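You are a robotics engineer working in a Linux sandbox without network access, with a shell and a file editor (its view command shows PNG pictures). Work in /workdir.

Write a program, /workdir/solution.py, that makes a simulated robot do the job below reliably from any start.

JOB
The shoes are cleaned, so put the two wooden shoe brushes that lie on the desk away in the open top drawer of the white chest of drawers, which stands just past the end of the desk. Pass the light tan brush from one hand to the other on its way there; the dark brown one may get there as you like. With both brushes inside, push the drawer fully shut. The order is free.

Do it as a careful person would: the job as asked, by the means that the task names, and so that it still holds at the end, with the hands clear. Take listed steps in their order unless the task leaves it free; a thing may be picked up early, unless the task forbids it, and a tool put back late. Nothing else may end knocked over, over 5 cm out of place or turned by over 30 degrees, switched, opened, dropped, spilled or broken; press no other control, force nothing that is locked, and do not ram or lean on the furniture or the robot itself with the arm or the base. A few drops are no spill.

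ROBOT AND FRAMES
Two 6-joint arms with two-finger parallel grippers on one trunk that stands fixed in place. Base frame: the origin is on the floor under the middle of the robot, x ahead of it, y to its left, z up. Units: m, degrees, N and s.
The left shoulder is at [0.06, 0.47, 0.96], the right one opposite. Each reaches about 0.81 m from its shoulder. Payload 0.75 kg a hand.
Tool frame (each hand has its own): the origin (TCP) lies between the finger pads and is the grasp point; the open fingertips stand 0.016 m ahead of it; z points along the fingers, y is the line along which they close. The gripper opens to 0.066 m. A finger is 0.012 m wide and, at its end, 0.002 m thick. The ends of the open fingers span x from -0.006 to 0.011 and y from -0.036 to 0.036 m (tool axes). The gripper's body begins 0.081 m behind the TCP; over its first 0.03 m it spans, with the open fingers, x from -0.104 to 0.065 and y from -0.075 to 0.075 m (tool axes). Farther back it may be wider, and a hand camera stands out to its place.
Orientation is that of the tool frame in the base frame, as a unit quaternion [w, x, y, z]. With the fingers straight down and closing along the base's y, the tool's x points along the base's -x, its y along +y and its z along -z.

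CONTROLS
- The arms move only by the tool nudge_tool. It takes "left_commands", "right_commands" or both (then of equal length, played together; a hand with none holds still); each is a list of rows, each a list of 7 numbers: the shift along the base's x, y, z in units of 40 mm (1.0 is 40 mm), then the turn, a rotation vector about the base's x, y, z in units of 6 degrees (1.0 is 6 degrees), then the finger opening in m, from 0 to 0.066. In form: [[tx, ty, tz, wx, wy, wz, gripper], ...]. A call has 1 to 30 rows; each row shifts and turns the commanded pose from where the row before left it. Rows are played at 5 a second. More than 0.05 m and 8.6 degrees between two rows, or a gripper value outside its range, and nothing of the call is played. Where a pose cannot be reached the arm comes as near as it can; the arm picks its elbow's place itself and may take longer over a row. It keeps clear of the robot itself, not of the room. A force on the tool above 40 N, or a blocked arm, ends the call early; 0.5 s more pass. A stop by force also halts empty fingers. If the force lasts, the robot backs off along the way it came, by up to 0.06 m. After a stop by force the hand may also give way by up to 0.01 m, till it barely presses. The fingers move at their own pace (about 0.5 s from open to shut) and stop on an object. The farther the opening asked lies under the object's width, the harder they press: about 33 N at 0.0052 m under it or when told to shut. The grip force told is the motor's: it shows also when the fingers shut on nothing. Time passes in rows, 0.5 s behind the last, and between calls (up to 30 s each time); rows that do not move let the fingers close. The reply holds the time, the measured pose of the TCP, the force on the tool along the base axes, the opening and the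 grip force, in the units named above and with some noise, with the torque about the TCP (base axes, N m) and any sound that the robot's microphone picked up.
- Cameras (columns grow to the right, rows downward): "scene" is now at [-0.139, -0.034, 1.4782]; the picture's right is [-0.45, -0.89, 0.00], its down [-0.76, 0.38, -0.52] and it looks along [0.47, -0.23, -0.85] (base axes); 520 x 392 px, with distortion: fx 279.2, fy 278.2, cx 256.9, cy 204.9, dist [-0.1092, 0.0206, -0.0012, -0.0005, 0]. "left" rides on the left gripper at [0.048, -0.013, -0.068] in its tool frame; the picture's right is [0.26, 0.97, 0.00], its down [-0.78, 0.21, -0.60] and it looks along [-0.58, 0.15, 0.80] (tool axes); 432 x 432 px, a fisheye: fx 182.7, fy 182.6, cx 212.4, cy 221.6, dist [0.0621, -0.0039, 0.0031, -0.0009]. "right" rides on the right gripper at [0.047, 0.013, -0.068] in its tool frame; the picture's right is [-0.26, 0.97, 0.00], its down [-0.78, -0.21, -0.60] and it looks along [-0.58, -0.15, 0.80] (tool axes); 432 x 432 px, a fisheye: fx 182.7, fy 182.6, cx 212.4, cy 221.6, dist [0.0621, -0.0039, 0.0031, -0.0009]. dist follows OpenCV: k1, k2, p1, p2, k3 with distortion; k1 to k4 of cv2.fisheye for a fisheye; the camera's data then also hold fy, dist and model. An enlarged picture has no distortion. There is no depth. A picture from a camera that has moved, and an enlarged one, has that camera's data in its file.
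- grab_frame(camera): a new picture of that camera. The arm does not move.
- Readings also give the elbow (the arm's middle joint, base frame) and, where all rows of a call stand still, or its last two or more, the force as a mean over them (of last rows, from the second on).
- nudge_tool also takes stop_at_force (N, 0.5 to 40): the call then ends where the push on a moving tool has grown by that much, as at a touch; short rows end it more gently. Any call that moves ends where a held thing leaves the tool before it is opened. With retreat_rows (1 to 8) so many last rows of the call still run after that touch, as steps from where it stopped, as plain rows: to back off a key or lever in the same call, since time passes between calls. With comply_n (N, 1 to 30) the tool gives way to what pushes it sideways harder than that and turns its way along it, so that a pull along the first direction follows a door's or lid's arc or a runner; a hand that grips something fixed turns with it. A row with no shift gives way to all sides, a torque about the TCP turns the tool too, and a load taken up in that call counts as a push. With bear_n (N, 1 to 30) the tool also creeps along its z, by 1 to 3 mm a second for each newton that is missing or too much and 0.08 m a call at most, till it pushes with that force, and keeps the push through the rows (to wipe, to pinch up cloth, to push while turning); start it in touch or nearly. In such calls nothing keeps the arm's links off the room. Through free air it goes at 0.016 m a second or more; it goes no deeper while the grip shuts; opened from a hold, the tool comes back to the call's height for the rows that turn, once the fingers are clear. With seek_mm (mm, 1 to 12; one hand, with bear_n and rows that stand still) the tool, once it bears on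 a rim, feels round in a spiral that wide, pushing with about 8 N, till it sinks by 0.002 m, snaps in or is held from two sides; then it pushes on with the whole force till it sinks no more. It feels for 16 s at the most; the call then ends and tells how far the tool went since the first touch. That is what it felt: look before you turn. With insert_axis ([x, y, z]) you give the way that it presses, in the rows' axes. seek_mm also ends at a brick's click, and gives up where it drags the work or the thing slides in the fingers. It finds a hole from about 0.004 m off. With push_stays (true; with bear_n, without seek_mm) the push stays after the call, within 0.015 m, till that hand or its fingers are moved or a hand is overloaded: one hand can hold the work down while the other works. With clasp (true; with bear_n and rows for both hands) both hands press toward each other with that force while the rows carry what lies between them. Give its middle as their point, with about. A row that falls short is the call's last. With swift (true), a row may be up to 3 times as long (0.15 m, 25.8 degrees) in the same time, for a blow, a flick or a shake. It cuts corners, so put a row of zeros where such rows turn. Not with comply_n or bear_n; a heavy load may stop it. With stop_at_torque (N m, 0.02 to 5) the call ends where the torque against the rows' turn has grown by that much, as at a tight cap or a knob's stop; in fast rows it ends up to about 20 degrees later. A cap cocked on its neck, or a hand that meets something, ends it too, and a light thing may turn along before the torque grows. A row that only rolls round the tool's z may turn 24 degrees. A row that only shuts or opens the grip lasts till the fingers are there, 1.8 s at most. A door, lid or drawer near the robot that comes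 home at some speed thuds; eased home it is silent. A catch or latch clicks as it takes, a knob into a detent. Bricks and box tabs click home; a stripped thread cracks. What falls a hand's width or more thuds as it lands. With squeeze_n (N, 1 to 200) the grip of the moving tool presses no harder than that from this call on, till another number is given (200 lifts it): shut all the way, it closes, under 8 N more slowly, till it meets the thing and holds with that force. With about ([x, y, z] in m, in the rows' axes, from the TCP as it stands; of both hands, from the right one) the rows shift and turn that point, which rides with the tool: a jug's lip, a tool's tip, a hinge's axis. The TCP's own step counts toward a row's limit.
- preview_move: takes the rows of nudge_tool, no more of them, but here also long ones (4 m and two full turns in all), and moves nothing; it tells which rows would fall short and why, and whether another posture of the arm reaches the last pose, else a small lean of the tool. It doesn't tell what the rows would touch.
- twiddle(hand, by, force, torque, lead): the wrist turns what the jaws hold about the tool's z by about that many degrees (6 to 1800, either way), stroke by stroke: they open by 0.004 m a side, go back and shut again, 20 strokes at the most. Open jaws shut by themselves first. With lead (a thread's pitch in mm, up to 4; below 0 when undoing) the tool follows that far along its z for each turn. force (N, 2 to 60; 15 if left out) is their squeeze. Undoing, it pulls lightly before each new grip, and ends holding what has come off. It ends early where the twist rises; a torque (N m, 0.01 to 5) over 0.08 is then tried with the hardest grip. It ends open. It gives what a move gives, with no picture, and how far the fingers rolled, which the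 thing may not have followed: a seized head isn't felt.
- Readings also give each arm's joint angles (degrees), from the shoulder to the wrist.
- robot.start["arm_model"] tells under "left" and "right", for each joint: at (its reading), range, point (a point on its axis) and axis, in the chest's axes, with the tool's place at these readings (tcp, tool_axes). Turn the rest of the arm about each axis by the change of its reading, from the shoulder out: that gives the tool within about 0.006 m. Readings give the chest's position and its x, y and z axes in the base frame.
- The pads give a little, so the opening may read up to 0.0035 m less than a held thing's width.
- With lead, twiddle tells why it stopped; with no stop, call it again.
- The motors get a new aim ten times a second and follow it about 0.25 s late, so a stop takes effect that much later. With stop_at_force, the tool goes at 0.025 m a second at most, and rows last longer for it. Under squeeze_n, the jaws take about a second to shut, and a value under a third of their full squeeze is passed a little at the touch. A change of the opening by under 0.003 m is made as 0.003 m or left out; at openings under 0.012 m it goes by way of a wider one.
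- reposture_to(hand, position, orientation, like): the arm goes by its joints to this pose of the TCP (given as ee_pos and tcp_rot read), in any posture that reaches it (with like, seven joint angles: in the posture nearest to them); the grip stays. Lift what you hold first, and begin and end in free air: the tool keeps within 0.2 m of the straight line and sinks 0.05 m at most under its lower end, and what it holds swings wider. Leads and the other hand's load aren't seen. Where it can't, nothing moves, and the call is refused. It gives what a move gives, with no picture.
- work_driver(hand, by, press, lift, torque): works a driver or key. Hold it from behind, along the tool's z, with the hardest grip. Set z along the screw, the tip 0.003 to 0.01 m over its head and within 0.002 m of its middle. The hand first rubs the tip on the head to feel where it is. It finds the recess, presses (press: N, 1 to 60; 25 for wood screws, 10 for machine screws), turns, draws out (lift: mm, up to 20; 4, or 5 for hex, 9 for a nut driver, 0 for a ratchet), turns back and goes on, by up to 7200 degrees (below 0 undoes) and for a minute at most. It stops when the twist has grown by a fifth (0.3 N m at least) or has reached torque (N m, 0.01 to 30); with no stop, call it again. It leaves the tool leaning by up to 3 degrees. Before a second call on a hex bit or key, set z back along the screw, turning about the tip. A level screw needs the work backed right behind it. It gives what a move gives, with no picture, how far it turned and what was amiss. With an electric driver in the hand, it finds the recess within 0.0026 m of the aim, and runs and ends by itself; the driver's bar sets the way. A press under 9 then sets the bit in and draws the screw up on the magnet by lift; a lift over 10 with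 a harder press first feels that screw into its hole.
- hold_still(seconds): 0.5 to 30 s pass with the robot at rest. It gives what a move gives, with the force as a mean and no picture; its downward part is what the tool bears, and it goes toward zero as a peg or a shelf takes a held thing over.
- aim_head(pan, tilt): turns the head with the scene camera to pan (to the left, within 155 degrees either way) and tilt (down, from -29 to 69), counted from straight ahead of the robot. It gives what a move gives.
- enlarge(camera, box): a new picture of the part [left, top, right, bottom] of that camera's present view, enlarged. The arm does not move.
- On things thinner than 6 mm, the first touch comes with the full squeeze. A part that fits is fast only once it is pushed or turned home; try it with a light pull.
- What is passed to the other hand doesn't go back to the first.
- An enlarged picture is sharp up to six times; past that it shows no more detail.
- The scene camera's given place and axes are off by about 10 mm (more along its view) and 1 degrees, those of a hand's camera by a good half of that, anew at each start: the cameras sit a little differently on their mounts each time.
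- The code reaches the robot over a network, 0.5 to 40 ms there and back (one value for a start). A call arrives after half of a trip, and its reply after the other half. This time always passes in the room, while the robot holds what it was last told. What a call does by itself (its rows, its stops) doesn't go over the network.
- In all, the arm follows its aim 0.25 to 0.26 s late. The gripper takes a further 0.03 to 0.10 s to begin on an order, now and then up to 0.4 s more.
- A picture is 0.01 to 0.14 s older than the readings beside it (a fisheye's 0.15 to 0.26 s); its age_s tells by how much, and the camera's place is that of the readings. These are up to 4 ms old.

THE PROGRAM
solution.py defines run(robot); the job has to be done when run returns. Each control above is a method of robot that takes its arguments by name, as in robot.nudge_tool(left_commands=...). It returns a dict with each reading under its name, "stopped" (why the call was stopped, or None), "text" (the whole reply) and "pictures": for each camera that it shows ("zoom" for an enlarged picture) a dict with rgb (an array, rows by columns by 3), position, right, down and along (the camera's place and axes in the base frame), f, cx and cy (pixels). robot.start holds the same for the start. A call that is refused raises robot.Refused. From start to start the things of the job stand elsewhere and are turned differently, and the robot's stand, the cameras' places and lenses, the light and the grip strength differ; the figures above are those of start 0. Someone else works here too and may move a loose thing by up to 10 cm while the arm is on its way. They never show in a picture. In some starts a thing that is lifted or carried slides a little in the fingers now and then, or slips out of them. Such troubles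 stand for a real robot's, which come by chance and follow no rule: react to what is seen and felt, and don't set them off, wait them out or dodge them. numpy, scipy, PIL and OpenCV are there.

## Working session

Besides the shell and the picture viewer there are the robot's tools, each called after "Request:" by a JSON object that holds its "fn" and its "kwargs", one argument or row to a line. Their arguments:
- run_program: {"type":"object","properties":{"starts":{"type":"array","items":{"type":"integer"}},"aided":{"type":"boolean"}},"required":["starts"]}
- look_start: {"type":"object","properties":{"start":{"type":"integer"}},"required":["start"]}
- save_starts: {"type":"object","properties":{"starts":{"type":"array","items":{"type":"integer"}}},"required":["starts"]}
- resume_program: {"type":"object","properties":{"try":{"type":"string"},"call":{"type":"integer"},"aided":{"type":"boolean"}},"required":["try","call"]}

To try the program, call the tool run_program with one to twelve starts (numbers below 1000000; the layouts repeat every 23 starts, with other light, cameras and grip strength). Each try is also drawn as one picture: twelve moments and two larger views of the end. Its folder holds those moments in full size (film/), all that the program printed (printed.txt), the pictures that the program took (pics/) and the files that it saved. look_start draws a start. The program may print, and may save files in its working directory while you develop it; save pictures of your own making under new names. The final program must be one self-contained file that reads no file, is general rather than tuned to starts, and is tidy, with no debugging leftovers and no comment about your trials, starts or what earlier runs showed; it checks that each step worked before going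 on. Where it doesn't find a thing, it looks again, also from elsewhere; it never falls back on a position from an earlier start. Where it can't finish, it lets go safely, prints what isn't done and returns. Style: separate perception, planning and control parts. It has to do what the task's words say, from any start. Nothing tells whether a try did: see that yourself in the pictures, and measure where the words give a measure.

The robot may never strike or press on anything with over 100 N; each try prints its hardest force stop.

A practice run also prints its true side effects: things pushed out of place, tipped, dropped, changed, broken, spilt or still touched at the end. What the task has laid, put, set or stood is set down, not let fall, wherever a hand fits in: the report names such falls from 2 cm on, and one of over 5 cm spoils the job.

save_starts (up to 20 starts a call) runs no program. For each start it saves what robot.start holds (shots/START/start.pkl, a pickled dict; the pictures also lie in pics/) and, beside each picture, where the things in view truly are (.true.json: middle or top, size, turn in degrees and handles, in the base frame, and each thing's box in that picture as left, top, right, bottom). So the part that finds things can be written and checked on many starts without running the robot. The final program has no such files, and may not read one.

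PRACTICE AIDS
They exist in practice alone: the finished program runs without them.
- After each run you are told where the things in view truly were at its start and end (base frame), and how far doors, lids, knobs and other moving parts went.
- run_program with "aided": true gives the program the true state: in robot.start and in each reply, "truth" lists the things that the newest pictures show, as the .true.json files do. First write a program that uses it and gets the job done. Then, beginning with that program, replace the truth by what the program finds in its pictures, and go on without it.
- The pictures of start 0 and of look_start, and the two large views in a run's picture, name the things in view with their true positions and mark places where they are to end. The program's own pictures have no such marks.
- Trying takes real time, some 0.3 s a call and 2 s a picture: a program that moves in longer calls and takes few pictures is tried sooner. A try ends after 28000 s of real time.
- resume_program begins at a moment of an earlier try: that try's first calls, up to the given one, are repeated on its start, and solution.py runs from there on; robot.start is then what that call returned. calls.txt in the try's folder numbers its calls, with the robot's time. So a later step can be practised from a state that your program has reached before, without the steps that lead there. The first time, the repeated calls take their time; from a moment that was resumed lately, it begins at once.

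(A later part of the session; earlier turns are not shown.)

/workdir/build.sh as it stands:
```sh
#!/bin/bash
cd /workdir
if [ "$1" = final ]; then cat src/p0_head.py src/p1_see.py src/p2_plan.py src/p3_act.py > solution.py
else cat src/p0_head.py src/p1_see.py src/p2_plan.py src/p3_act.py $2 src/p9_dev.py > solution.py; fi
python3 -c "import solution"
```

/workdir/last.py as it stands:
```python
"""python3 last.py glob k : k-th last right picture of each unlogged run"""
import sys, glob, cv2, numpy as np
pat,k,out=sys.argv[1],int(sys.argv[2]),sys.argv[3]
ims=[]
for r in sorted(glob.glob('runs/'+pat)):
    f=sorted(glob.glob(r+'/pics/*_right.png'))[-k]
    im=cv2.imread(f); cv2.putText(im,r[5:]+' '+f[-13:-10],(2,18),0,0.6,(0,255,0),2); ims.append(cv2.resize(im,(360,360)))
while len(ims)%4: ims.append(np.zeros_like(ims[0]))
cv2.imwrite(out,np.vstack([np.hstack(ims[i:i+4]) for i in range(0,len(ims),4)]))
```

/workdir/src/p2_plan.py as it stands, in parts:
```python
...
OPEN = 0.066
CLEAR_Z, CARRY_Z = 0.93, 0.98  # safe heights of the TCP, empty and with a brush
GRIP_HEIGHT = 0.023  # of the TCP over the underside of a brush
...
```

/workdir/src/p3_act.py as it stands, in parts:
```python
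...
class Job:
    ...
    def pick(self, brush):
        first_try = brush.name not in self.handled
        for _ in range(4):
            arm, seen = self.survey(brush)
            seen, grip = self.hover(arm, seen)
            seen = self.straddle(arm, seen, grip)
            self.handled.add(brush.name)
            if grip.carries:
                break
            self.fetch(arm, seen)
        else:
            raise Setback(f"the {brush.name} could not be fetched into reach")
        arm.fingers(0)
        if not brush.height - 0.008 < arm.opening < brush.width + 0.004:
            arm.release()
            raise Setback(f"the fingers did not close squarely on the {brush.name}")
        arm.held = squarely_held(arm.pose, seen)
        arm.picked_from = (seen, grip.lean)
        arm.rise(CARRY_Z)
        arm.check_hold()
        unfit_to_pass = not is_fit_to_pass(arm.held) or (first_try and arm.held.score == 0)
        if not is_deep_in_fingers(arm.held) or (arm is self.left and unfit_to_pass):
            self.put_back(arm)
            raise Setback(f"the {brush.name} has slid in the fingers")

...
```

View /workdir/v/b.png

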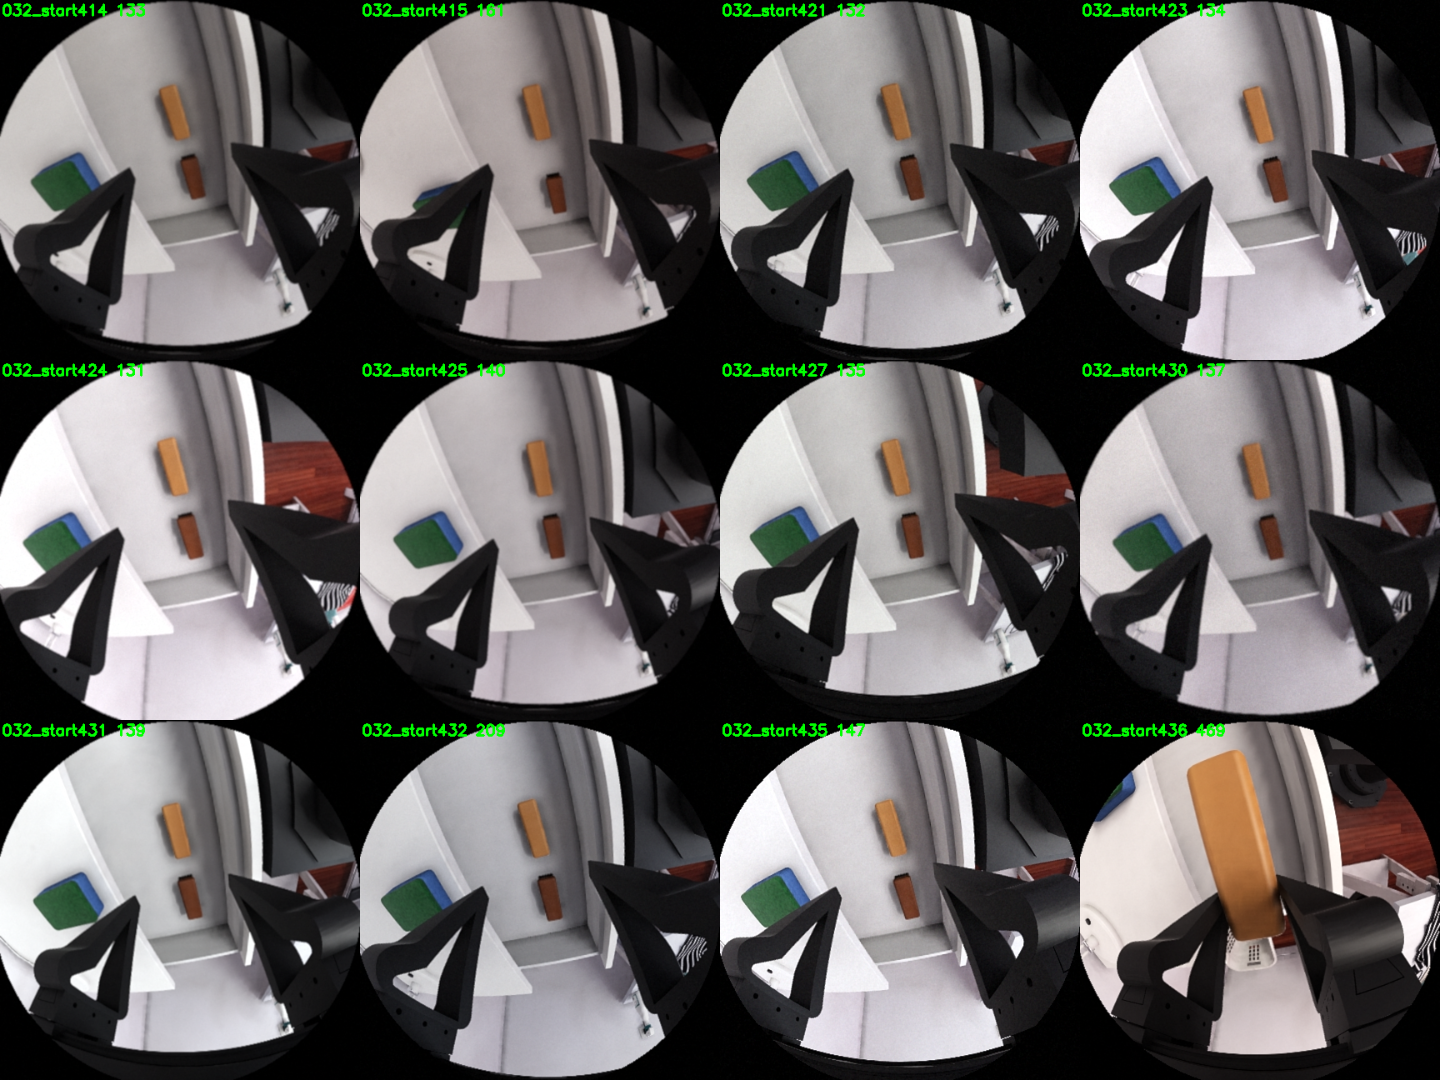

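```bash
cd /workdir && sed -i 's/        arm.rise(CARRY_Z)/        arm.rise()/' src/p3_act.py && sed -i 's/# safe heights of the TCP, empty and with a brush/# safe heights of the TCP, as a rule and on the way with a brush/' src/p2_plan.py && ./build.sh final && diff solution.py dev/final_v3.py; awk 'length>120' solution.py | wc -l; cp solution.py dev/final_v4.py
```

```text
599c599
< CLEAR_Z, CARRY_Z = 0.93, 0.98  # safe heights of the TCP, as a rule and on the way with a brush
---
> CLEAR_Z, CARRY_Z = 0.93, 0.98  # safe heights of the TCP, empty and with a brush
1295c1295
<         arm.rise()
---
>         arm.rise(CARRY_Z)
0
```

Request:
{"fn": "run_program", "kwargs": {
  "starts": [506,507,510,514,517,518,520,521,524,525,526,528]
}}

```text
start 506: the program ran to its end; ended at 198 s after 130 calls; force stops 0; side effects: none; picture: runs/033_start506/film.png
truly, at the start (base frame, m): horsehair buffing brush middle [0.626, -0.36, 0.768], turned -144.0 degrees; top chest drawer inside top [0.06, -0.851, 0.692], turned 180.0 degrees; top chest drawer middle [0.06, -0.791, 0.723], slid to 0.2 (shut 0.0, open 0.343); lint roller middle [0.618, 0.183, 0.776], turned 0.0 degrees
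truly, at the end (base frame, m): crepe suede brush middle [0.106, -0.968, 0.708], turned 178.0 degrees; top chest drawer middle [0.06, -0.991, 0.723], slid to -0.0 (shut 0.0, open 0.343)
truly, parts that move: top chest drawer slides from 0 (shut) to 343 (open) mm: 200 at the start, -0 to 232.7 on the way, -0 at the end; desk lamp switch slides from 0 (shut) to 2 (open) mm: -0 at the start, -0 to -0 on the way, -0 at the end; second chest drawer slides from 0 (shut) to 343 (open) mm: 0 at the start, 0 to 0 on the way, 0 at the end; lint roller drum turns from 0 (shut) to 360 (open) degrees: 0 at the start, 0 to 0 on the way, 0 at the end; third chest drawer slides from 0 (shut) to 343 (open) mm: 0 at the start, 0 to 0 on the way, 0 at the end
Both brushes are in the drawer and it is shut.

start 507: the program ran to its end; ended at 227 s after 150 calls; force stops 0; side effects: none; picture: runs/033_start507/film.png
truly, at the start (base frame, m): horsehair buffing brush middle [0.691, -0.339, 0.768], turned 134.0 degrees; top chest drawer inside top [0.11, -0.851, 0.692], turned 180.0 degrees; crepe suede brush middle [0.587, 0.586, 0.766], turned -68.0 degrees; top chest drawer middle [0.11, -0.791, 0.723], slid to 0.2 (shut 0.0, open 0.343)
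truly, at the end (base frame, m): crepe suede brush middle [0.104, -0.962, 0.708], turned -1.0 degrees; top chest drawer middle [0.11, -0.991, 0.723], slid to -0.0 (shut 0.0, open 0.343)
truly, parts that move: top chest drawer slides from 0 (shut) to 343 (open) mm: 200 at the start, -0 to 233.7 on the way, -0 at the end; desk lamp switch slides from 0 (shut) to 2 (open) mm: -0 at the start, -0 to -0 on the way, -0 at the end; second chest drawer slides from 0 (shut) to 343 (open) mm: 0 at the start, 0 to 0 on the way, 0 at the end; lint roller drum turns from 0 (shut) to 360 (open) degrees: 0 at the start, 0 to 0 on the way, 0 at the end; third chest drawer slides from 0 (shut) to 343 (open) mm: 0 at the start, 0 to 0 on the way, 0 at the end
Both brushes are in the drawer and it is shut.

start 510: the program ran to its end; ended at 201 s after 132 calls; force stops 0; side effects: none; picture: runs/033_start510/film.png
truly, at the start (base frame, m): horsehair buffing brush middle [0.714, -0.345, 0.768], turned -30.0 degrees; top chest drawer inside top [0.11, -0.851, 0.692], turned 180.0 degrees; crepe suede brush middle [0.731, 0.541, 0.766], turned -133.0 degrees; top chest drawer middle [0.11, -0.791, 0.723], slid to 0.2 (shut 0.0, open 0.343)
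truly, at the end (base frame, m): crepe suede brush middle [0.159, -0.958, 0.708], turned -180.0 degrees; top chest drawer middle [0.11, -0.991, 0.723], slid to -0.0 (shut 0.0, open 0.343)
truly, parts that move: top chest drawer slides from 0 (shut) to 343 (open) mm: 200 at the start, -0 to 223.9 on the way, -0 at the end; desk lamp switch slides from 0 (shut) to 2 (open) mm: -0 at the start, -0 to -0 on the way, -0 at the end; second chest drawer slides from 0 (shut) to 343 (open) mm: 0 at the start, 0 to 0 on the way, 0 at the end; lint roller drum turns from 0 (shut) to 360 (open) degrees: 0 at the start, 0 to 0 on the way, 0 at the end; third chest drawer slides from 0 (shut) to 343 (open) mm: 0 at the start, 0 to 0 on the way, 0 at the end
Both brushes are in the drawer and it is shut.

start 514: the program ran to its end; ended at 222 s after 157 calls; force stops 0; side effects: none; picture: runs/033_start514/film.png
truly, at the start (base frame, m): horsehair buffing brush middle [0.704, -0.312, 0.768], turned -140.0 degrees; top chest drawer inside top [0.16, -0.851, 0.692], turned 180.0 degrees; crepe suede brush middle [0.756, 0.565, 0.766], turned 170.0 degrees; top chest drawer middle [0.16, -0.791, 0.723], slid to 0.2 (shut 0.0, open 0.343)
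truly, at the end (base frame, m): crepe suede brush middle [0.208, -0.963, 0.708], turned -179.0 degrees; top chest drawer middle [0.16, -0.991, 0.723], slid to -0.0 (shut 0.0, open 0.343)
truly, parts that move: top chest drawer slides from 0 (shut) to 343 (open) mm: 200 at the start, -0 to 229.1 on the way, -0 at the end; desk lamp switch slides from 0 (shut) to 2 (open) mm: -0 at the start, -0 to -0 on the way, -0 at the end; second chest drawer slides from 0 (shut) to 343 (open) mm: 0 at the start, 0 to 0 on the way, 0 at the end; lint roller drum turns from 0 (shut) to 360 (open) degrees: 0 at the start, 0 to 0 on the way, 0 at the end
Setback: the light tan brush has been moved
Both brushes are in the drawer and it is shut.

start 517: the program ran to its end; ended at 196 s after 135 calls; force stops 0; side effects: none; picture: runs/033_start517/film.png
truly, at the start (base frame, m): horsehair buffing brush middle [0.69, -0.332, 0.768], turned 169.0 degrees; top chest drawer inside top [0.06, -0.851, 0.692], turned 180.0 degrees; crepe suede brush middle [0.602, 0.586, 0.766], turned 2.0 degrees; top chest drawer middle [0.06, -0.791, 0.723], slid to 0.2 (shut 0.0, open 0.343); lint roller middle [0.618, 0.183, 0.776], turned 0.0 degrees
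truly, at the end (base frame, m): crepe suede brush middle [0.104, -0.954, 0.708], turned -1.0 degrees; top chest drawer middle [0.06, -0.991, 0.723], slid to -0.0 (shut 0.0, open 0.343)
truly, parts that move: top chest drawer slides from 0 (shut) to 343 (open) mm: 200 at the start, -0 to 224.5 on the way, -0 at the end; desk lamp switch slides from 0 (shut) to 2 (open) mm: -0 at the start, -0 to -0 on the way, -0 at the end; spray bottle trigger turns from 0 (shut) to 20 (open) degrees: -0 at the start, -0 to -0 on the way, -0 at the end; lint roller drum turns from 0 (shut) to 360 (open) degrees: 0 at the start, 0 to 0 on the way, 0 at the end; second chest drawer slides from 0 (shut) to 343 (open) mm: 0 at the start, 0 to 0 on the way, 0 at the end
Both brushes are in the drawer and it is shut.

start 518: the program ran to its end; ended at 222 s after 146 calls; force stops 0; side effects: none; picture: runs/033_start518/film.png
truly, at the start (base frame, m): horsehair buffing brush middle [0.735, -0.35, 0.768], turned -102.0 degrees; top chest drawer inside top [0.11, -0.851, 0.692], turned 180.0 degrees; crepe suede brush middle [0.59, 0.586, 0.766], turned -90.0 degrees; top chest drawer middle [0.11, -0.791, 0.723], slid to 0.2 (shut 0.0, open 0.343)
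truly, at the end (base frame, m): crepe suede brush middle [0.104, -0.959, 0.708], turned 179.0 degrees; top chest drawer middle [0.11, -0.991, 0.723], slid to -0.0 (shut 0.0, open 0.343)
truly, parts that move: top chest drawer slides from 0 (shut) to 343 (open) mm: 200 at the start, -0 to 227.7 on the way, -0 at the end; desk lamp switch slides from 0 (shut) to 2 (open) mm: -0 at the start, -0 to -0 on the way, -0 at the end; spray bottle trigger turns from 0 (shut) to 20 (open) degrees: -0 at the start, -0 to -0 on the way, -0 at the end; second chest drawer slides from 0 (shut) to 343 (open) mm: 0 at the start, 0 to 0 on the way, 0 at the end; lint roller drum turns from 0 (shut) to 360 (open) degrees: 0 at the start, 0 to 0 on the way, 0 at the end; third chest drawer slides from 0 (shut) to 343 (open) mm: 0 at the start, 0 to 0 on the way, 0 at the end
Both brushes are in the drawer and it is shut.

start 520: the program ran to its end; ended at 236 s after 157 calls; force stops 0; side effects: none; picture: runs/033_start520/film.png
truly, at the start (base frame, m): horsehair buffing brush middle [0.687, -0.411, 0.768], turned 40.0 degrees; top chest drawer inside top [0.11, -0.951, 0.692], turned 180.0 degrees; crepe suede brush middle [0.724, 0.346, 0.766], turned 58.0 degrees; top chest drawer middle [0.11, -0.891, 0.723], slid to 0.2 (shut 0.0, open 0.343); lint roller middle [0.668, 0.083, 0.776], turned 0.0 degrees
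truly, at the end (base frame, m): crepe suede brush middle [0.159, -1.065, 0.708], turned 1.0 degrees; top chest drawer middle [0.11, -1.091, 0.723], slid to -0.0 (shut 0.0, open 0.343)
truly, parts that move: top chest drawer slides from 0 (shut) to 343 (open) mm: 200 at the start, -0 to 231.7 on the way, -0 at the end; desk lamp switch slides from 0 (shut) to 2 (open) mm: -0 at the start, -0 to -0 on the way, -0 at the end; second chest drawer slides from 0 (shut) to 343 (open) mm: 0 at the start, 0 to 0 on the way, 0 at the end; lint roller drum turns from 0 (shut) to 360 (open) degrees: 0 at the start, 0 to 0 on the way, 0 at the end
Both brushes are in the drawer and it is shut.

start 521: the program ran to its end; ended at 266 s after 179 calls; force stops 0; side effects: none; picture: runs/033_start521/film.png
truly, at the start (base frame, m): horsehair buffing brush middle [0.688, -0.348, 0.768], turned 109.0 degrees; top chest drawer inside top [0.06, -0.851, 0.692], turned 180.0 degrees; crepe suede brush middle [0.609, 0.51, 0.766], turned 131.0 degrees; top chest drawer middle [0.06, -0.791, 0.723], slid to 0.2 (shut 0.0, open 0.343); lint roller middle [0.618, 0.183, 0.776], turned 0.0 degrees
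truly, at the end (base frame, m): crepe suede brush middle [0.106, -0.962, 0.708], turned 179.0 degrees; top chest drawer middle [0.06, -0.991, 0.723], slid to -0.0 (shut 0.0, open 0.343)
truly, parts that move: top chest drawer slides from 0 (shut) to 343 (open) mm: 200 at the start, -0 to 229.6 on the way, -0 at the end; desk lamp switch slides from 0 (shut) to 2 (open) mm: -0 at the start, -0 to -0 on the way, -0 at the end; second chest drawer slides from 0 (shut) to 343 (open) mm: 0 at the start, 0 to 0 on the way, 0 at the end; lint roller drum turns from 0 (shut) to 360 (open) degrees: 0 at the start, 0 to 0 on the way, 0 at the end
Setback: the light tan brush has slid in the fingers
Both brushes are in the drawer and it is shut.

start 524: the program ran to its end; ended at 196 s after 133 calls; force stops 0; side effects: none; picture: runs/033_start524/film.png
truly, at the start (base frame, m): horsehair buffing brush middle [0.613, -0.31, 0.768], turned 46.0 degrees; top chest drawer inside top [0.06, -0.851, 0.692], turned 180.0 degrees; crepe suede brush middle [0.617, 0.418, 0.766], turned 77.0 degrees; top chest drawer middle [0.06, -0.791, 0.723], slid to 0.2 (shut 0.0, open 0.343); lint roller middle [0.618, 0.183, 0.776], turned 0.0 degrees
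truly, at the end (base frame, m): crepe suede brush middle [0.105, -0.96, 0.708], turned 2.0 degrees; top chest drawer middle [0.06, -0.991, 0.723], slid to -0.0 (shut 0.0, open 0.343)
truly, parts that move: top chest drawer slides from 0 (shut) to 343 (open) mm: 200 at the start, -0 to 229.3 on the way, -0 at the end; desk lamp switch slides from 0 (shut) to 2 (open) mm: -0 at the start, -0 to -0 on the way, -0 at the end; lint roller drum turns from 0 (shut) to 360 (open) degrees: 0 at the start, 0 to 0 on the way, 0 at the end; second chest drawer slides from 0 (shut) to 343 (open) mm: 0 at the start, 0 to 0 on the way, 0 at the end; third chest drawer slides from 0 (shut) to 343 (open) mm: 0 at the start, 0 to 0 on the way, 0 at the end
Both brushes are in the drawer and it is shut.

start 525: the program ran to its end; ended at 232 s after 166 calls; force stops 0; side effects: none; picture: runs/033_start525/film.png
truly, at the start (base frame, m): horsehair buffing brush middle [0.729, -0.409, 0.768], turned 160.0 degrees; top chest drawer inside top [0.11, -0.901, 0.692], turned 180.0 degrees; crepe suede brush middle [0.742, 0.513, 0.766], turned -74.0 degrees; top chest drawer middle [0.11, -0.841, 0.723], slid to 0.2 (shut 0.0, open 0.343)
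truly, at the end (base frame, m): crepe suede brush middle [0.154, -1.02, 0.708], turned 4.0 degrees; top chest drawer middle [0.11, -1.041, 0.723], slid to -0.0 (shut 0.0, open 0.343)
truly, parts that move: top chest drawer slides from 0 (shut) to 343 (open) mm: 200 at the start, -0 to 230.6 on the way, -0 at the end; desk lamp switch slides from 0 (shut) to 2 (open) mm: -0 at the start, -0 to -0 on the way, -0 at the end; spray bottle trigger turns from 0 (shut) to 20 (open) degrees: -0 at the start, -0 to -0 on the way, -0 at the end; lint roller drum turns from 0 (shut) to 360 (open) degrees: 0 at the start, 0 to 0 on the way, 0 at the end; second chest drawer slides from 0 (shut) to 343 (open) mm: 0 at the start, 0 to 0 on the way, 0 at the end
Both brushes are in the drawer and it is shut.

start 526: the program ran to its end; ended at 204 s after 131 calls; force stops 0; side effects: none; picture: runs/033_start526/film.png
truly, at the start (base frame, m): horsehair buffing brush middle [0.668, -0.33, 0.768], turned 67.0 degrees; top chest drawer inside top [0.06, -0.851, 0.692], turned 180.0 degrees; crepe suede brush middle [0.661, 0.464, 0.766], turned 90.0 degrees; top chest drawer middle [0.06, -0.791, 0.723], slid to 0.2 (shut 0.0, open 0.343); lint roller middle [0.618, 0.183, 0.776], turned 0.0 degrees
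truly, at the end (base frame, m): crepe suede brush middle [0.097, -0.958, 0.708], turned 177.0 degrees; top chest drawer middle [0.06, -0.991, 0.723], slid to -0.0 (shut 0.0, open 0.343)
truly, parts that move: top chest drawer slides from 0 (shut) to 343 (open) mm: 200 at the start, -0 to 231.3 on the way, -0 at the end; desk lamp switch slides from 0 (shut) to 2 (open) mm: -0 at the start, -0 to -0 on the way, -0 at the end; spray bottle trigger turns from 0 (shut) to 20 (open) degrees: -0 at the start, -0 to -0 on the way, -0 at the end; second chest drawer slides from 0 (shut) to 343 (open) mm: 0 at the start, 0 to 0 on the way, 0 at the end; lint roller drum turns from 0 (shut) to 360 (open) degrees: 0 at the start, 0 to 0 on the way, 0 at the end; third chest drawer slides from 0 (shut) to 343 (open) mm: 0 at the start, 0 to 0 on the way, 0 at the end
Both brushes are in the drawer and it is shut.

start 528: the program ran to its end; ended at 195 s after 127 calls; force stops 0; side effects: none; picture: runs/033_start528/film.png
truly, at the start (base frame, m): horsehair buffing brush middle [0.702, -0.351, 0.768], turned 11.0 degrees; top chest drawer inside top [0.06, -0.851, 0.692], turned 180.0 degrees; crepe suede brush middle [0.656, 0.504, 0.766], turned -46.0 degrees; top chest drawer middle [0.06, -0.791, 0.723], slid to 0.2 (shut 0.0, open 0.343); lint roller middle [0.618, 0.183, 0.776], turned 0.0 degrees
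truly, at the end (base frame, m): crepe suede brush middle [0.108, -0.961, 0.708], turned 0.0 degrees; top chest drawer middle [0.06, -0.991, 0.723], slid to -0.0 (shut 0.0, open 0.343)
truly, parts that move: top chest drawer slides from 0 (shut) to 343 (open) mm: 200 at the start, -0 to 229.8 on the way, -0 at the end; desk lamp switch slides from 0 (shut) to 2 (open) mm: -0 at the start, -0 to -0 on the way, -0 at the end; lint roller drum turns from 0 (shut) to 360 (open) degrees: 0 at the start, 0 to 0 on the way, 0 at the end; second chest drawer slides from 0 (shut) to 343 (open) mm: 0 at the start, 0 to 0 on the way, 0 at the end; third chest drawer slides from 0 (shut) to 343 (open) mm: 0 at the start, 0 to 0 on the way, 0 at the end
Both brushes are in the drawer and it is shut.
```

```bash
cd /workdir && python3 last.py '033*' 2 v/a.png; python3 last.py '033*' 4 v/b.png; cmp solution.py runs/033_start528/solution.py && echo same; grep -n "open(\|truth\|pickle\|print(" solution.py; python3 -m pyflakes solution.py 2>&1 | head
```

```text
same
1397:                print(f"Setback: {setback}")
1433:    print("Not done: " + "; ".join(undone) + "." if undone else "Both brushes are in the drawer and it is shut.")
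python3.13: No module named pyflakes
```

View /workdir/v/a.png

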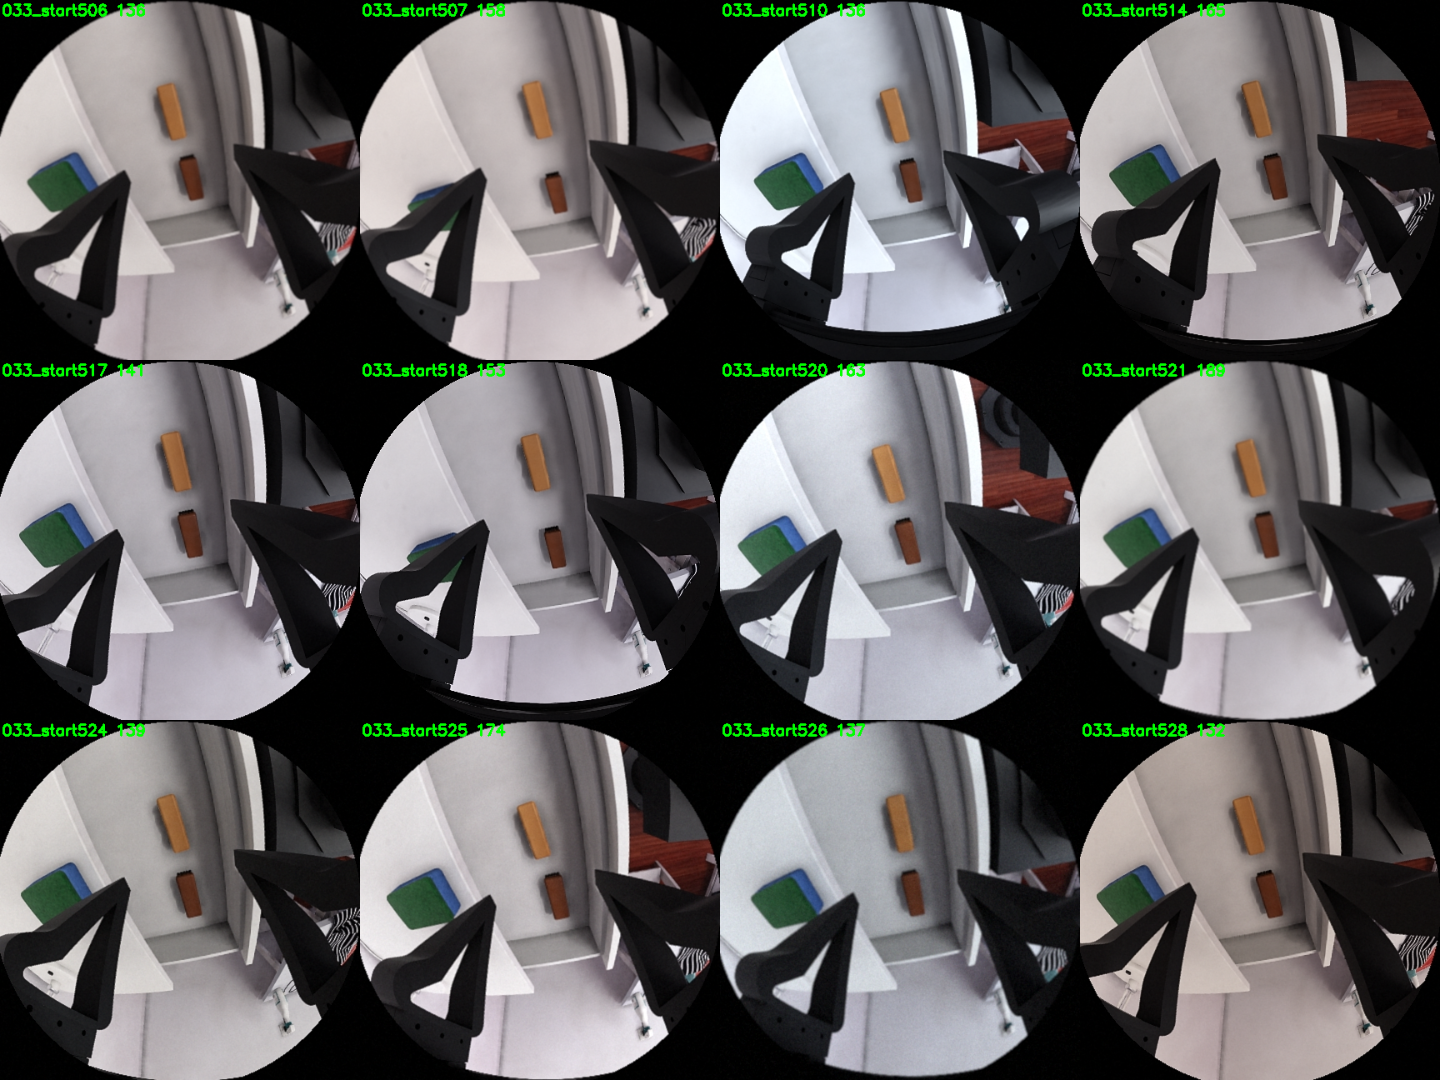

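View /workdir/v/b.png

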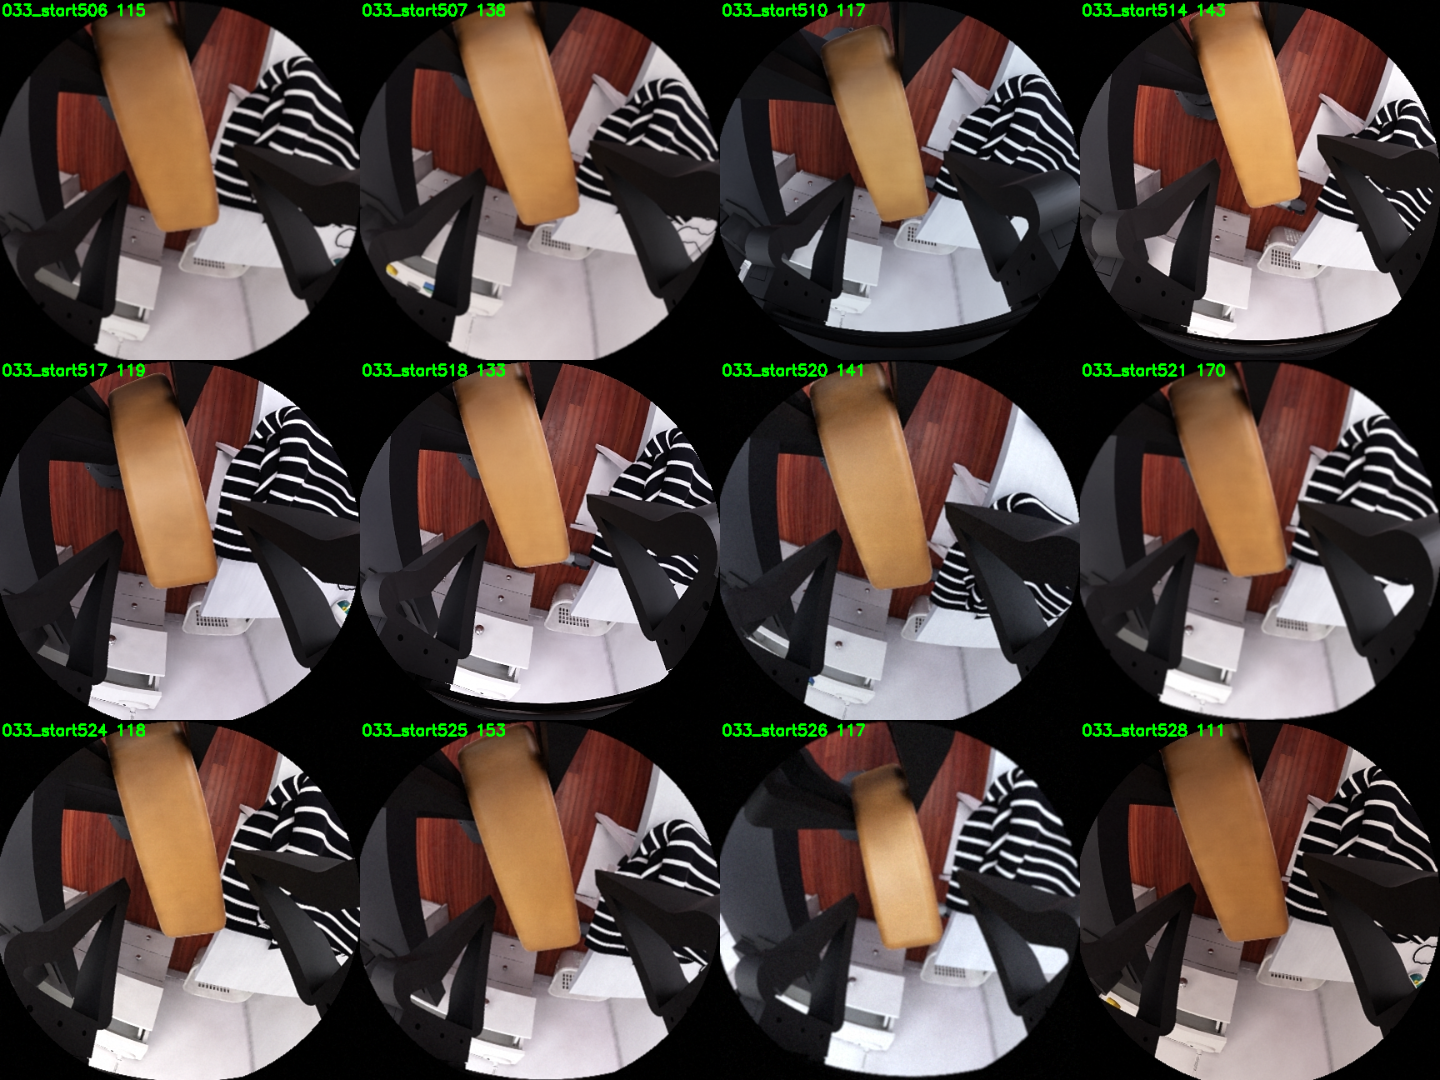

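Request:
{"fn": "run_program", "kwargs": {
  "starts": [600,601,603,604,605,607,608,610,611,614,615,619]
}}

```text
start 600: the program ran to its end; ended at 205 s after 129 calls; force stops 0; side effects: none; picture: runs/034_start600/film.png
truly, at the start (base frame, m): horsehair buffing brush middle [0.49, -0.375, 0.768], turned -77.0 degrees; top chest drawer inside top [0.01, -0.901, 0.692], turned 180.0 degrees; crepe suede brush middle [0.659, 0.386, 0.766], turned -61.0 degrees; top chest drawer middle [0.01, -0.841, 0.723], slid to 0.2 (shut 0.0, open 0.343); lint roller middle [0.568, 0.133, 0.776], turned 0.0 degrees
truly, at the end (base frame, m): crepe suede brush middle [0.042, -1.012, 0.708], turned -1.0 degrees; top chest drawer middle [0.01, -1.041, 0.723], slid to -0.0 (shut 0.0, open 0.343)
truly, parts that move: top chest drawer slides from 0 (shut) to 343 (open) mm: 200 at the start, -0 to 228.7 on the way, -0 at the end; desk lamp switch slides from 0 (shut) to 2 (open) mm: -0 at the start, -0 to -0 on the way, -0 at the end; lint roller drum turns from 0 (shut) to 360 (open) degrees: 0 at the start, 0 to 0 on the way, 0 at the end; second chest drawer slides from 0 (shut) to 343 (open) mm: 0 at the start, 0 to 0 on the way, 0 at the end; third chest drawer slides from 0 (shut) to 343 (open) mm: 0 at the start, 0 to 0 on the way, 0 at the end
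Both brushes are in the drawer and it is shut.

start 601: the program ran to its end; ended at 199 s after 132 calls; force stops 0; side effects: none; picture: runs/034_start601/film.png
truly, at the start (base frame, m): horsehair buffing brush middle [0.62, -0.309, 0.768], turned 143.0 degrees; top chest drawer inside top [0.06, -0.851, 0.692], turned 180.0 degrees; crepe suede brush middle [0.596, 0.445, 0.766], turned -144.0 degrees; top chest drawer middle [0.06, -0.791, 0.723], slid to 0.2 (shut 0.0, open 0.343); lint roller middle [0.618, 0.183, 0.776], turned 0.0 degrees
truly, at the end (base frame, m): crepe suede brush middle [0.104, -0.964, 0.708], turned 180.0 degrees; top chest drawer middle [0.06, -0.991, 0.723], slid to -0.0 (shut 0.0, open 0.343)
truly, parts that move: top chest drawer slides from 0 (shut) to 343 (open) mm: 200 at the start, -0 to 231.8 on the way, -0 at the end; desk lamp switch slides from 0 (shut) to 2 (open) mm: -0 at the start, -0 to -0 on the way, -0 at the end; second chest drawer slides from 0 (shut) to 343 (open) mm: 0 at the start, 0 to 0 on the way, 0 at the end; lint roller drum turns from 0 (shut) to 360 (open) degrees: 0 at the start, 0 to 0 on the way, 0 at the end
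Both brushes are in the drawer and it is shut.

start 603: the program ran to its end; ended at 197 s after 127 calls; force stops 0; side effects: none; picture: runs/034_start603/film.png
truly, at the start (base frame, m): horsehair buffing brush middle [0.638, -0.338, 0.768], turned 94.0 degrees; top chest drawer inside top [0.06, -0.851, 0.692], turned 180.0 degrees; crepe suede brush middle [0.696, 0.476, 0.766], turned 145.0 degrees; top chest drawer middle [0.06, -0.791, 0.723], slid to 0.2 (shut 0.0, open 0.343); lint roller middle [0.618, 0.183, 0.776], turned 0.0 degrees
truly, at the end (base frame, m): crepe suede brush middle [0.101, -0.963, 0.708], turned -179.0 degrees; top chest drawer middle [0.06, -0.991, 0.723], slid to -0.0 (shut 0.0, open 0.343)
truly, parts that move: top chest drawer slides from 0 (shut) to 343 (open) mm: 200 at the start, -0 to 234.2 on the way, -0 at the end; desk lamp switch slides from 0 (shut) to 2 (open) mm: -0 at the start, -0 to -0 on the way, -0 at the end; lint roller drum turns from 0 (shut) to 360 (open) degrees: 0 at the start, 0 to 0 on the way, 0 at the end; second chest drawer slides from 0 (shut) to 343 (open) mm: 0 at the start, 0 to 0 on the way, 0 at the end
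Both brushes are in the drawer and it is shut.

start 604: the program ran to its end; ended at 247 s after 156 calls; force stops 0; side effects: none; picture: runs/034_start604/film.png
truly, at the start (base frame, m): horsehair buffing brush middle [0.566, -0.424, 0.768], turned -4.0 degrees; top chest drawer inside top [0.01, -0.901, 0.692], turned 180.0 degrees; crepe suede brush middle [0.587, 0.513, 0.766], turned 139.0 degrees; top chest drawer middle [0.01, -0.841, 0.723], slid to 0.2 (shut 0.0, open 0.343)
truly, at the end (base frame, m): crepe suede brush middle [0.053, -1.015, 0.708], turned 180.0 degrees; top chest drawer middle [0.01, -1.041, 0.723], slid to -0.0 (shut 0.0, open 0.343)
truly, parts that move: top chest drawer slides from 0 (shut) to 343 (open) mm: 200 at the start, -0 to 233.1 on the way, -0 at the end; desk lamp switch slides from 0 (shut) to 2 (open) mm: -0 at the start, -0 to -0 on the way, -0 at the end; lint roller drum turns from 0 (shut) to 360 (open) degrees: 0 at the start, 0 to 0 on the way, 0 at the end; second chest drawer slides from 0 (shut) to 343 (open) mm: 0 at the start, 0 to 0 on the way, 0 at the end
Setback: the light tan brush has slid in the fingers
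Both brushes are in the drawer and it is shut.

start 605: the program ran to its end; ended at 202 s after 129 calls; force stops 0; side effects: none; picture: runs/034_start605/film.png
truly, at the start (base frame, m): horsehair buffing brush middle [0.563, -0.373, 0.768], turned 9.0 degrees; top chest drawer inside top [0.06, -0.851, 0.692], turned 180.0 degrees; top chest drawer middle [0.06, -0.791, 0.723], slid to 0.2 (shut 0.0, open 0.343); lint roller middle [0.618, 0.183, 0.776], turned 0.0 degrees
truly, at the end (base frame, m): crepe suede brush middle [0.113, -0.958, 0.708], turned -179.0 degrees; top chest drawer middle [0.06, -0.991, 0.723], slid to -0.0 (shut 0.0, open 0.343)
truly, parts that move: top chest drawer slides from 0 (shut) to 343 (open) mm: 200 at the start, -0 to 226 on the way, -0 at the end; desk lamp switch slides from 0 (shut) to 2 (open) mm: -0 at the start, -0 to -0 on the way, -0 at the end; second chest drawer slides from 0 (shut) to 343 (open) mm: 0 at the start, 0 to 0 on the way, 0 at the end; lint roller drum turns from 0 (shut) to 360 (open) degrees: 0 at the start, 0 to 0 on the way, 0 at the end; third chest drawer slides from 0 (shut) to 343 (open) mm: 0 at the start, 0 to 0 on the way, 0 at the end
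Both brushes are in the drawer and it is shut.

start 607: the program ran to its end; ended at 196 s after 127 calls; force stops 0; side effects: none; picture: runs/034_start607/film.png
truly, at the start (base frame, m): horsehair buffing brush middle [0.561, -0.355, 0.768], turned 74.0 degrees; top chest drawer inside top [0.06, -0.851, 0.692], turned 180.0 degrees; crepe suede brush middle [0.669, 0.561, 0.766], turned -179.0 degrees; top chest drawer middle [0.06, -0.791, 0.723], slid to 0.2 (shut 0.0, open 0.343); lint roller middle [0.618, 0.183, 0.776], turned 0.0 degrees
truly, at the end (base frame, m): crepe suede brush middle [0.112, -0.958, 0.708], turned -179.0 degrees; top chest drawer middle [0.06, -0.991, 0.723], slid to -0.0 (shut 0.0, open 0.343)
truly, parts that move: top chest drawer slides from 0 (shut) to 343 (open) mm: 200 at the start, -0 to 230.8 on the way, -0 at the end; desk lamp switch slides from 0 (shut) to 2 (open) mm: -0 at the start, -0 to -0 on the way, -0 at the end; second chest drawer slides from 0 (shut) to 343 (open) mm: 0 at the start, 0 to 0 on the way, 0 at the end; lint roller drum turns from 0 (shut) to 360 (open) degrees: 0 at the start, 0 to 0 on the way, 0 at the end
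Both brushes are in the drawer and it is shut.

start 608: the program ran to its end; ended at 207 s after 144 calls; force stops 1, the hardest at 47 N; side effects: none; picture: runs/034_start608/film.png
truly, at the start (base frame, m): horsehair buffing brush middle [0.689, -0.329, 0.768], turned 176.0 degrees; top chest drawer inside top [0.16, -0.851, 0.692], turned 180.0 degrees; crepe suede brush middle [0.654, 0.53, 0.766], turned -102.0 degrees; top chest drawer middle [0.16, -0.791, 0.723], slid to 0.2 (shut 0.0, open 0.343)
truly, at the end (base frame, m): crepe suede brush middle [0.204, -0.959, 0.708], turned 179.0 degrees; top chest drawer middle [0.16, -0.991, 0.723], slid to -0.0 (shut 0.0, open 0.343)
truly, parts that move: top chest drawer slides from 0 (shut) to 343 (open) mm: 200 at the start, -0 to 230.3 on the way, -0 at the end; desk lamp switch slides from 0 (shut) to 2 (open) mm: -0 at the start, -0 to -0 on the way, -0 at the end; lint roller drum turns from 0 (shut) to 360 (open) degrees: 0 at the start, 0 to 0 on the way, 0 at the end; second chest drawer slides from 0 (shut) to 343 (open) mm: 0 at the start, 0 to 0 on the way, 0 at the end; third chest drawer slides from 0 (shut) to 343 (open) mm: 0 at the start, 0 to 0 on the way, 0 at the end
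Setback: stopped in row 3 (right hand): the force on the tool passed its limit at 47 N (the readings are from after the stop); the commanded pose is now the measured one
Both brushes are in the drawer and it is shut.

start 610: the program ran to its end; ended at 260 s after 181 calls; force stops 1, the hardest at 40 N; side effects: none; picture: runs/034_start610/film.png
truly, at the start (base frame, m): horsehair buffing brush middle [0.735, -0.35, 0.768], turned -102.0 degrees; top chest drawer inside top [0.11, -0.851, 0.692], turned 180.0 degrees; crepe suede brush middle [0.59, 0.586, 0.766], turned -90.0 degrees; top chest drawer middle [0.11, -0.791, 0.723], slid to 0.2 (shut 0.0, open 0.343)
truly, at the end (base frame, m): crepe suede brush middle [0.152, -0.964, 0.708], turned 179.0 degrees; top chest drawer middle [0.11, -0.991, 0.723], slid to -0.0 (shut 0.0, open 0.343)
truly, parts that move: top chest drawer slides from 0 (shut) to 343 (open) mm: 200 at the start, -0 to 231.7 on the way, -0 at the end; desk lamp switch slides from 0 (shut) to 2 (open) mm: -0 at the start, -0 to -0 on the way, -0 at the end; second chest drawer slides from 0 (shut) to 343 (open) mm: 0 at the start, 0 to 0 on the way, 0 at the end; lint roller drum turns from 0 (shut) to 360 (open) degrees: 0 at the start, 0 to 0 on the way, 0 at the end; third chest drawer slides from 0 (shut) to 343 (open) mm: 0 at the start, 0 to 0 on the way, 0 at the end
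Setback: stopped in row 1 (right hand): the force on the tool passed its limit at 40 N (the readings are from after the stop); the commanded pose is now the measured one
Setback: the light tan brush is not between the fingers
Both brushes are in the drawer and it is shut.

start 611: the program ran to its end; ended at 201 s after 137 calls; force stops 0; side effects: none; picture: runs/034_start611/film.png
truly, at the start (base frame, m): horsehair buffing brush middle [0.671, -0.416, 0.768], turned 159.0 degrees; top chest drawer inside top [0.11, -0.901, 0.692], turned 180.0 degrees; crepe suede brush middle [0.592, 0.434, 0.766], turned 1.0 degrees; top chest drawer middle [0.11, -0.841, 0.723], slid to 0.2 (shut 0.0, open 0.343)
truly, at the end (base frame, m): crepe suede brush middle [0.158, -1.015, 0.708], turned 0.0 degrees; top chest drawer middle [0.11, -1.041, 0.723], slid to -0.0 (shut 0.0, open 0.343)
truly, parts that move: top chest drawer slides from 0 (shut) to 343 (open) mm: 200 at the start, -0 to 231.3 on the way, -0 at the end; desk lamp switch slides from 0 (shut) to 2 (open) mm: -0 at the start, -0 to -0 on the way, -0 at the end; lint roller drum turns from 0 (shut) to 360 (open) degrees: 0 at the start, 0 to 0 on the way, 0 at the end; second chest drawer slides from 0 (shut) to 343 (open) mm: 0 at the start, 0 to 0 on the way, 0 at the end; third chest drawer slides from 0 (shut) to 343 (open) mm: 0 at the start, 0 to 0 on the way, 0 at the end
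Setback: the dark brown brush is no longer where it was
Both brushes are in the drawer and it is shut.

start 614: the program ran to its end; ended at 197 s after 124 calls; force stops 0; side effects: none; picture: runs/034_start614/film.png
truly, at the start (base frame, m): horsehair buffing brush middle [0.579, -0.345, 0.768], turned 7.0 degrees; top chest drawer inside top [0.06, -0.851, 0.692], turned 180.0 degrees; crepe suede brush middle [0.601, 0.547, 0.766], turned -88.0 degrees; top chest drawer middle [0.06, -0.791, 0.723], slid to 0.2 (shut 0.0, open 0.343); lint roller middle [0.618, 0.183, 0.776], turned 0.0 degrees
truly, at the end (base frame, m): crepe suede brush middle [0.102, -0.96, 0.708], turned 179.0 degrees; top chest drawer middle [0.06, -0.991, 0.723], slid to -0.0 (shut 0.0, open 0.343)
truly, parts that move: top chest drawer slides from 0 (shut) to 343 (open) mm: 200 at the start, -0 to 231.1 on the way, -0 at the end; desk lamp switch slides from 0 (shut) to 2 (open) mm: -0 at the start, -0 to -0 on the way, -0 at the end; second chest drawer slides from 0 (shut) to 343 (open) mm: 0 at the start, 0 to 0 on the way, 0 at the end; lint roller drum turns from 0 (shut) to 360 (open) degrees: 0 at the start, 0 to 0 on the way, 0 at the end; third chest drawer slides from 0 (shut) to 343 (open) mm: 0 at the start, 0 to 0 on the way, 0 at the end
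Both brushes are in the drawer and it is shut.

start 615: the program ran to its end; ended at 200 s after 127 calls; force stops 0; side effects: none; picture: runs/034_start615/film.png
truly, at the start (base frame, m): horsehair buffing brush middle [0.614, -0.351, 0.768], turned -70.0 degrees; top chest drawer inside top [0.06, -0.851, 0.692], turned 180.0 degrees; crepe suede brush middle [0.698, 0.391, 0.766], turned -51.0 degrees; top chest drawer middle [0.06, -0.791, 0.723], slid to 0.2 (shut 0.0, open 0.343); lint roller middle [0.618, 0.183, 0.776], turned 0.0 degrees
truly, at the end (base frame, m): crepe suede brush middle [0.104, -0.956, 0.708], turned 0.0 degrees; top chest drawer middle [0.06, -0.991, 0.723], slid to -0.0 (shut 0.0, open 0.343)
truly, parts that move: top chest drawer slides from 0 (shut) to 343 (open) mm: 200 at the start, -0 to 230.4 on the way, -0 at the end; desk lamp switch slides from 0 (shut) to 2 (open) mm: -0 at the start, -0 to -0 on the way, -0 at the end; second chest drawer slides from 0 (shut) to 343 (open) mm: 0 at the start, 0 to 0 on the way, 0 at the end; lint roller drum turns from 0 (shut) to 360 (open) degrees: 0 at the start, 0 to 0 on the way, 0 at the end
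Both brushes are in the drawer and it is shut.

start 619: the program ran to its end; ended at 209 s after 140 calls; force stops 0; side effects: none; picture: runs/034_start619/film.png
truly, at the start (base frame, m): horsehair buffing brush middle [0.638, -0.352, 0.768], turned 57.0 degrees; top chest drawer inside top [0.06, -0.851, 0.692], turned 180.0 degrees; crepe suede brush middle [0.538, 0.594, 0.766], turned 90.0 degrees; top chest drawer middle [0.06, -0.791, 0.723], slid to 0.2 (shut 0.0, open 0.343); lint roller middle [0.618, 0.183, 0.776], turned 0.0 degrees; high-necked striped top middle [0.671, -0.07, 0.765], its own corners (two of the hem, then the upper outer ends) [[0.855, -0.221, 0.752], [0.578, -0.2, 0.756], [0.73, -0.25, 0.759], [0.607, -0.249, 0.757]], the middle of its top edge [0.669, -0.225, 0.76], 33% lying open
truly, at the end (base frame, m): crepe suede brush middle [0.109, -0.961, 0.708], turned 0.0 degrees; top chest drawer middle [0.06, -0.991, 0.723], slid to -0.0 (shut 0.0, open 0.343)
truly, parts that move: top chest drawer slides from 0 (shut) to 343 (open) mm: 200 at the start, -0 to 229.9 on the way, -0 at the end; desk lamp switch slides from 0 (shut) to 2 (open) mm: -0 at the start, -0 to -0 on the way, -0 at the end; second chest drawer slides from 0 (shut) to 343 (open) mm: 0 at the start, 0 to 0 on the way, 0 at the end; lint roller drum turns from 0 (shut) to 360 (open) degrees: 0 at the start, 0 to 0 on the way, 0 at the end
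Both brushes are in the drawer and it is shut.
```

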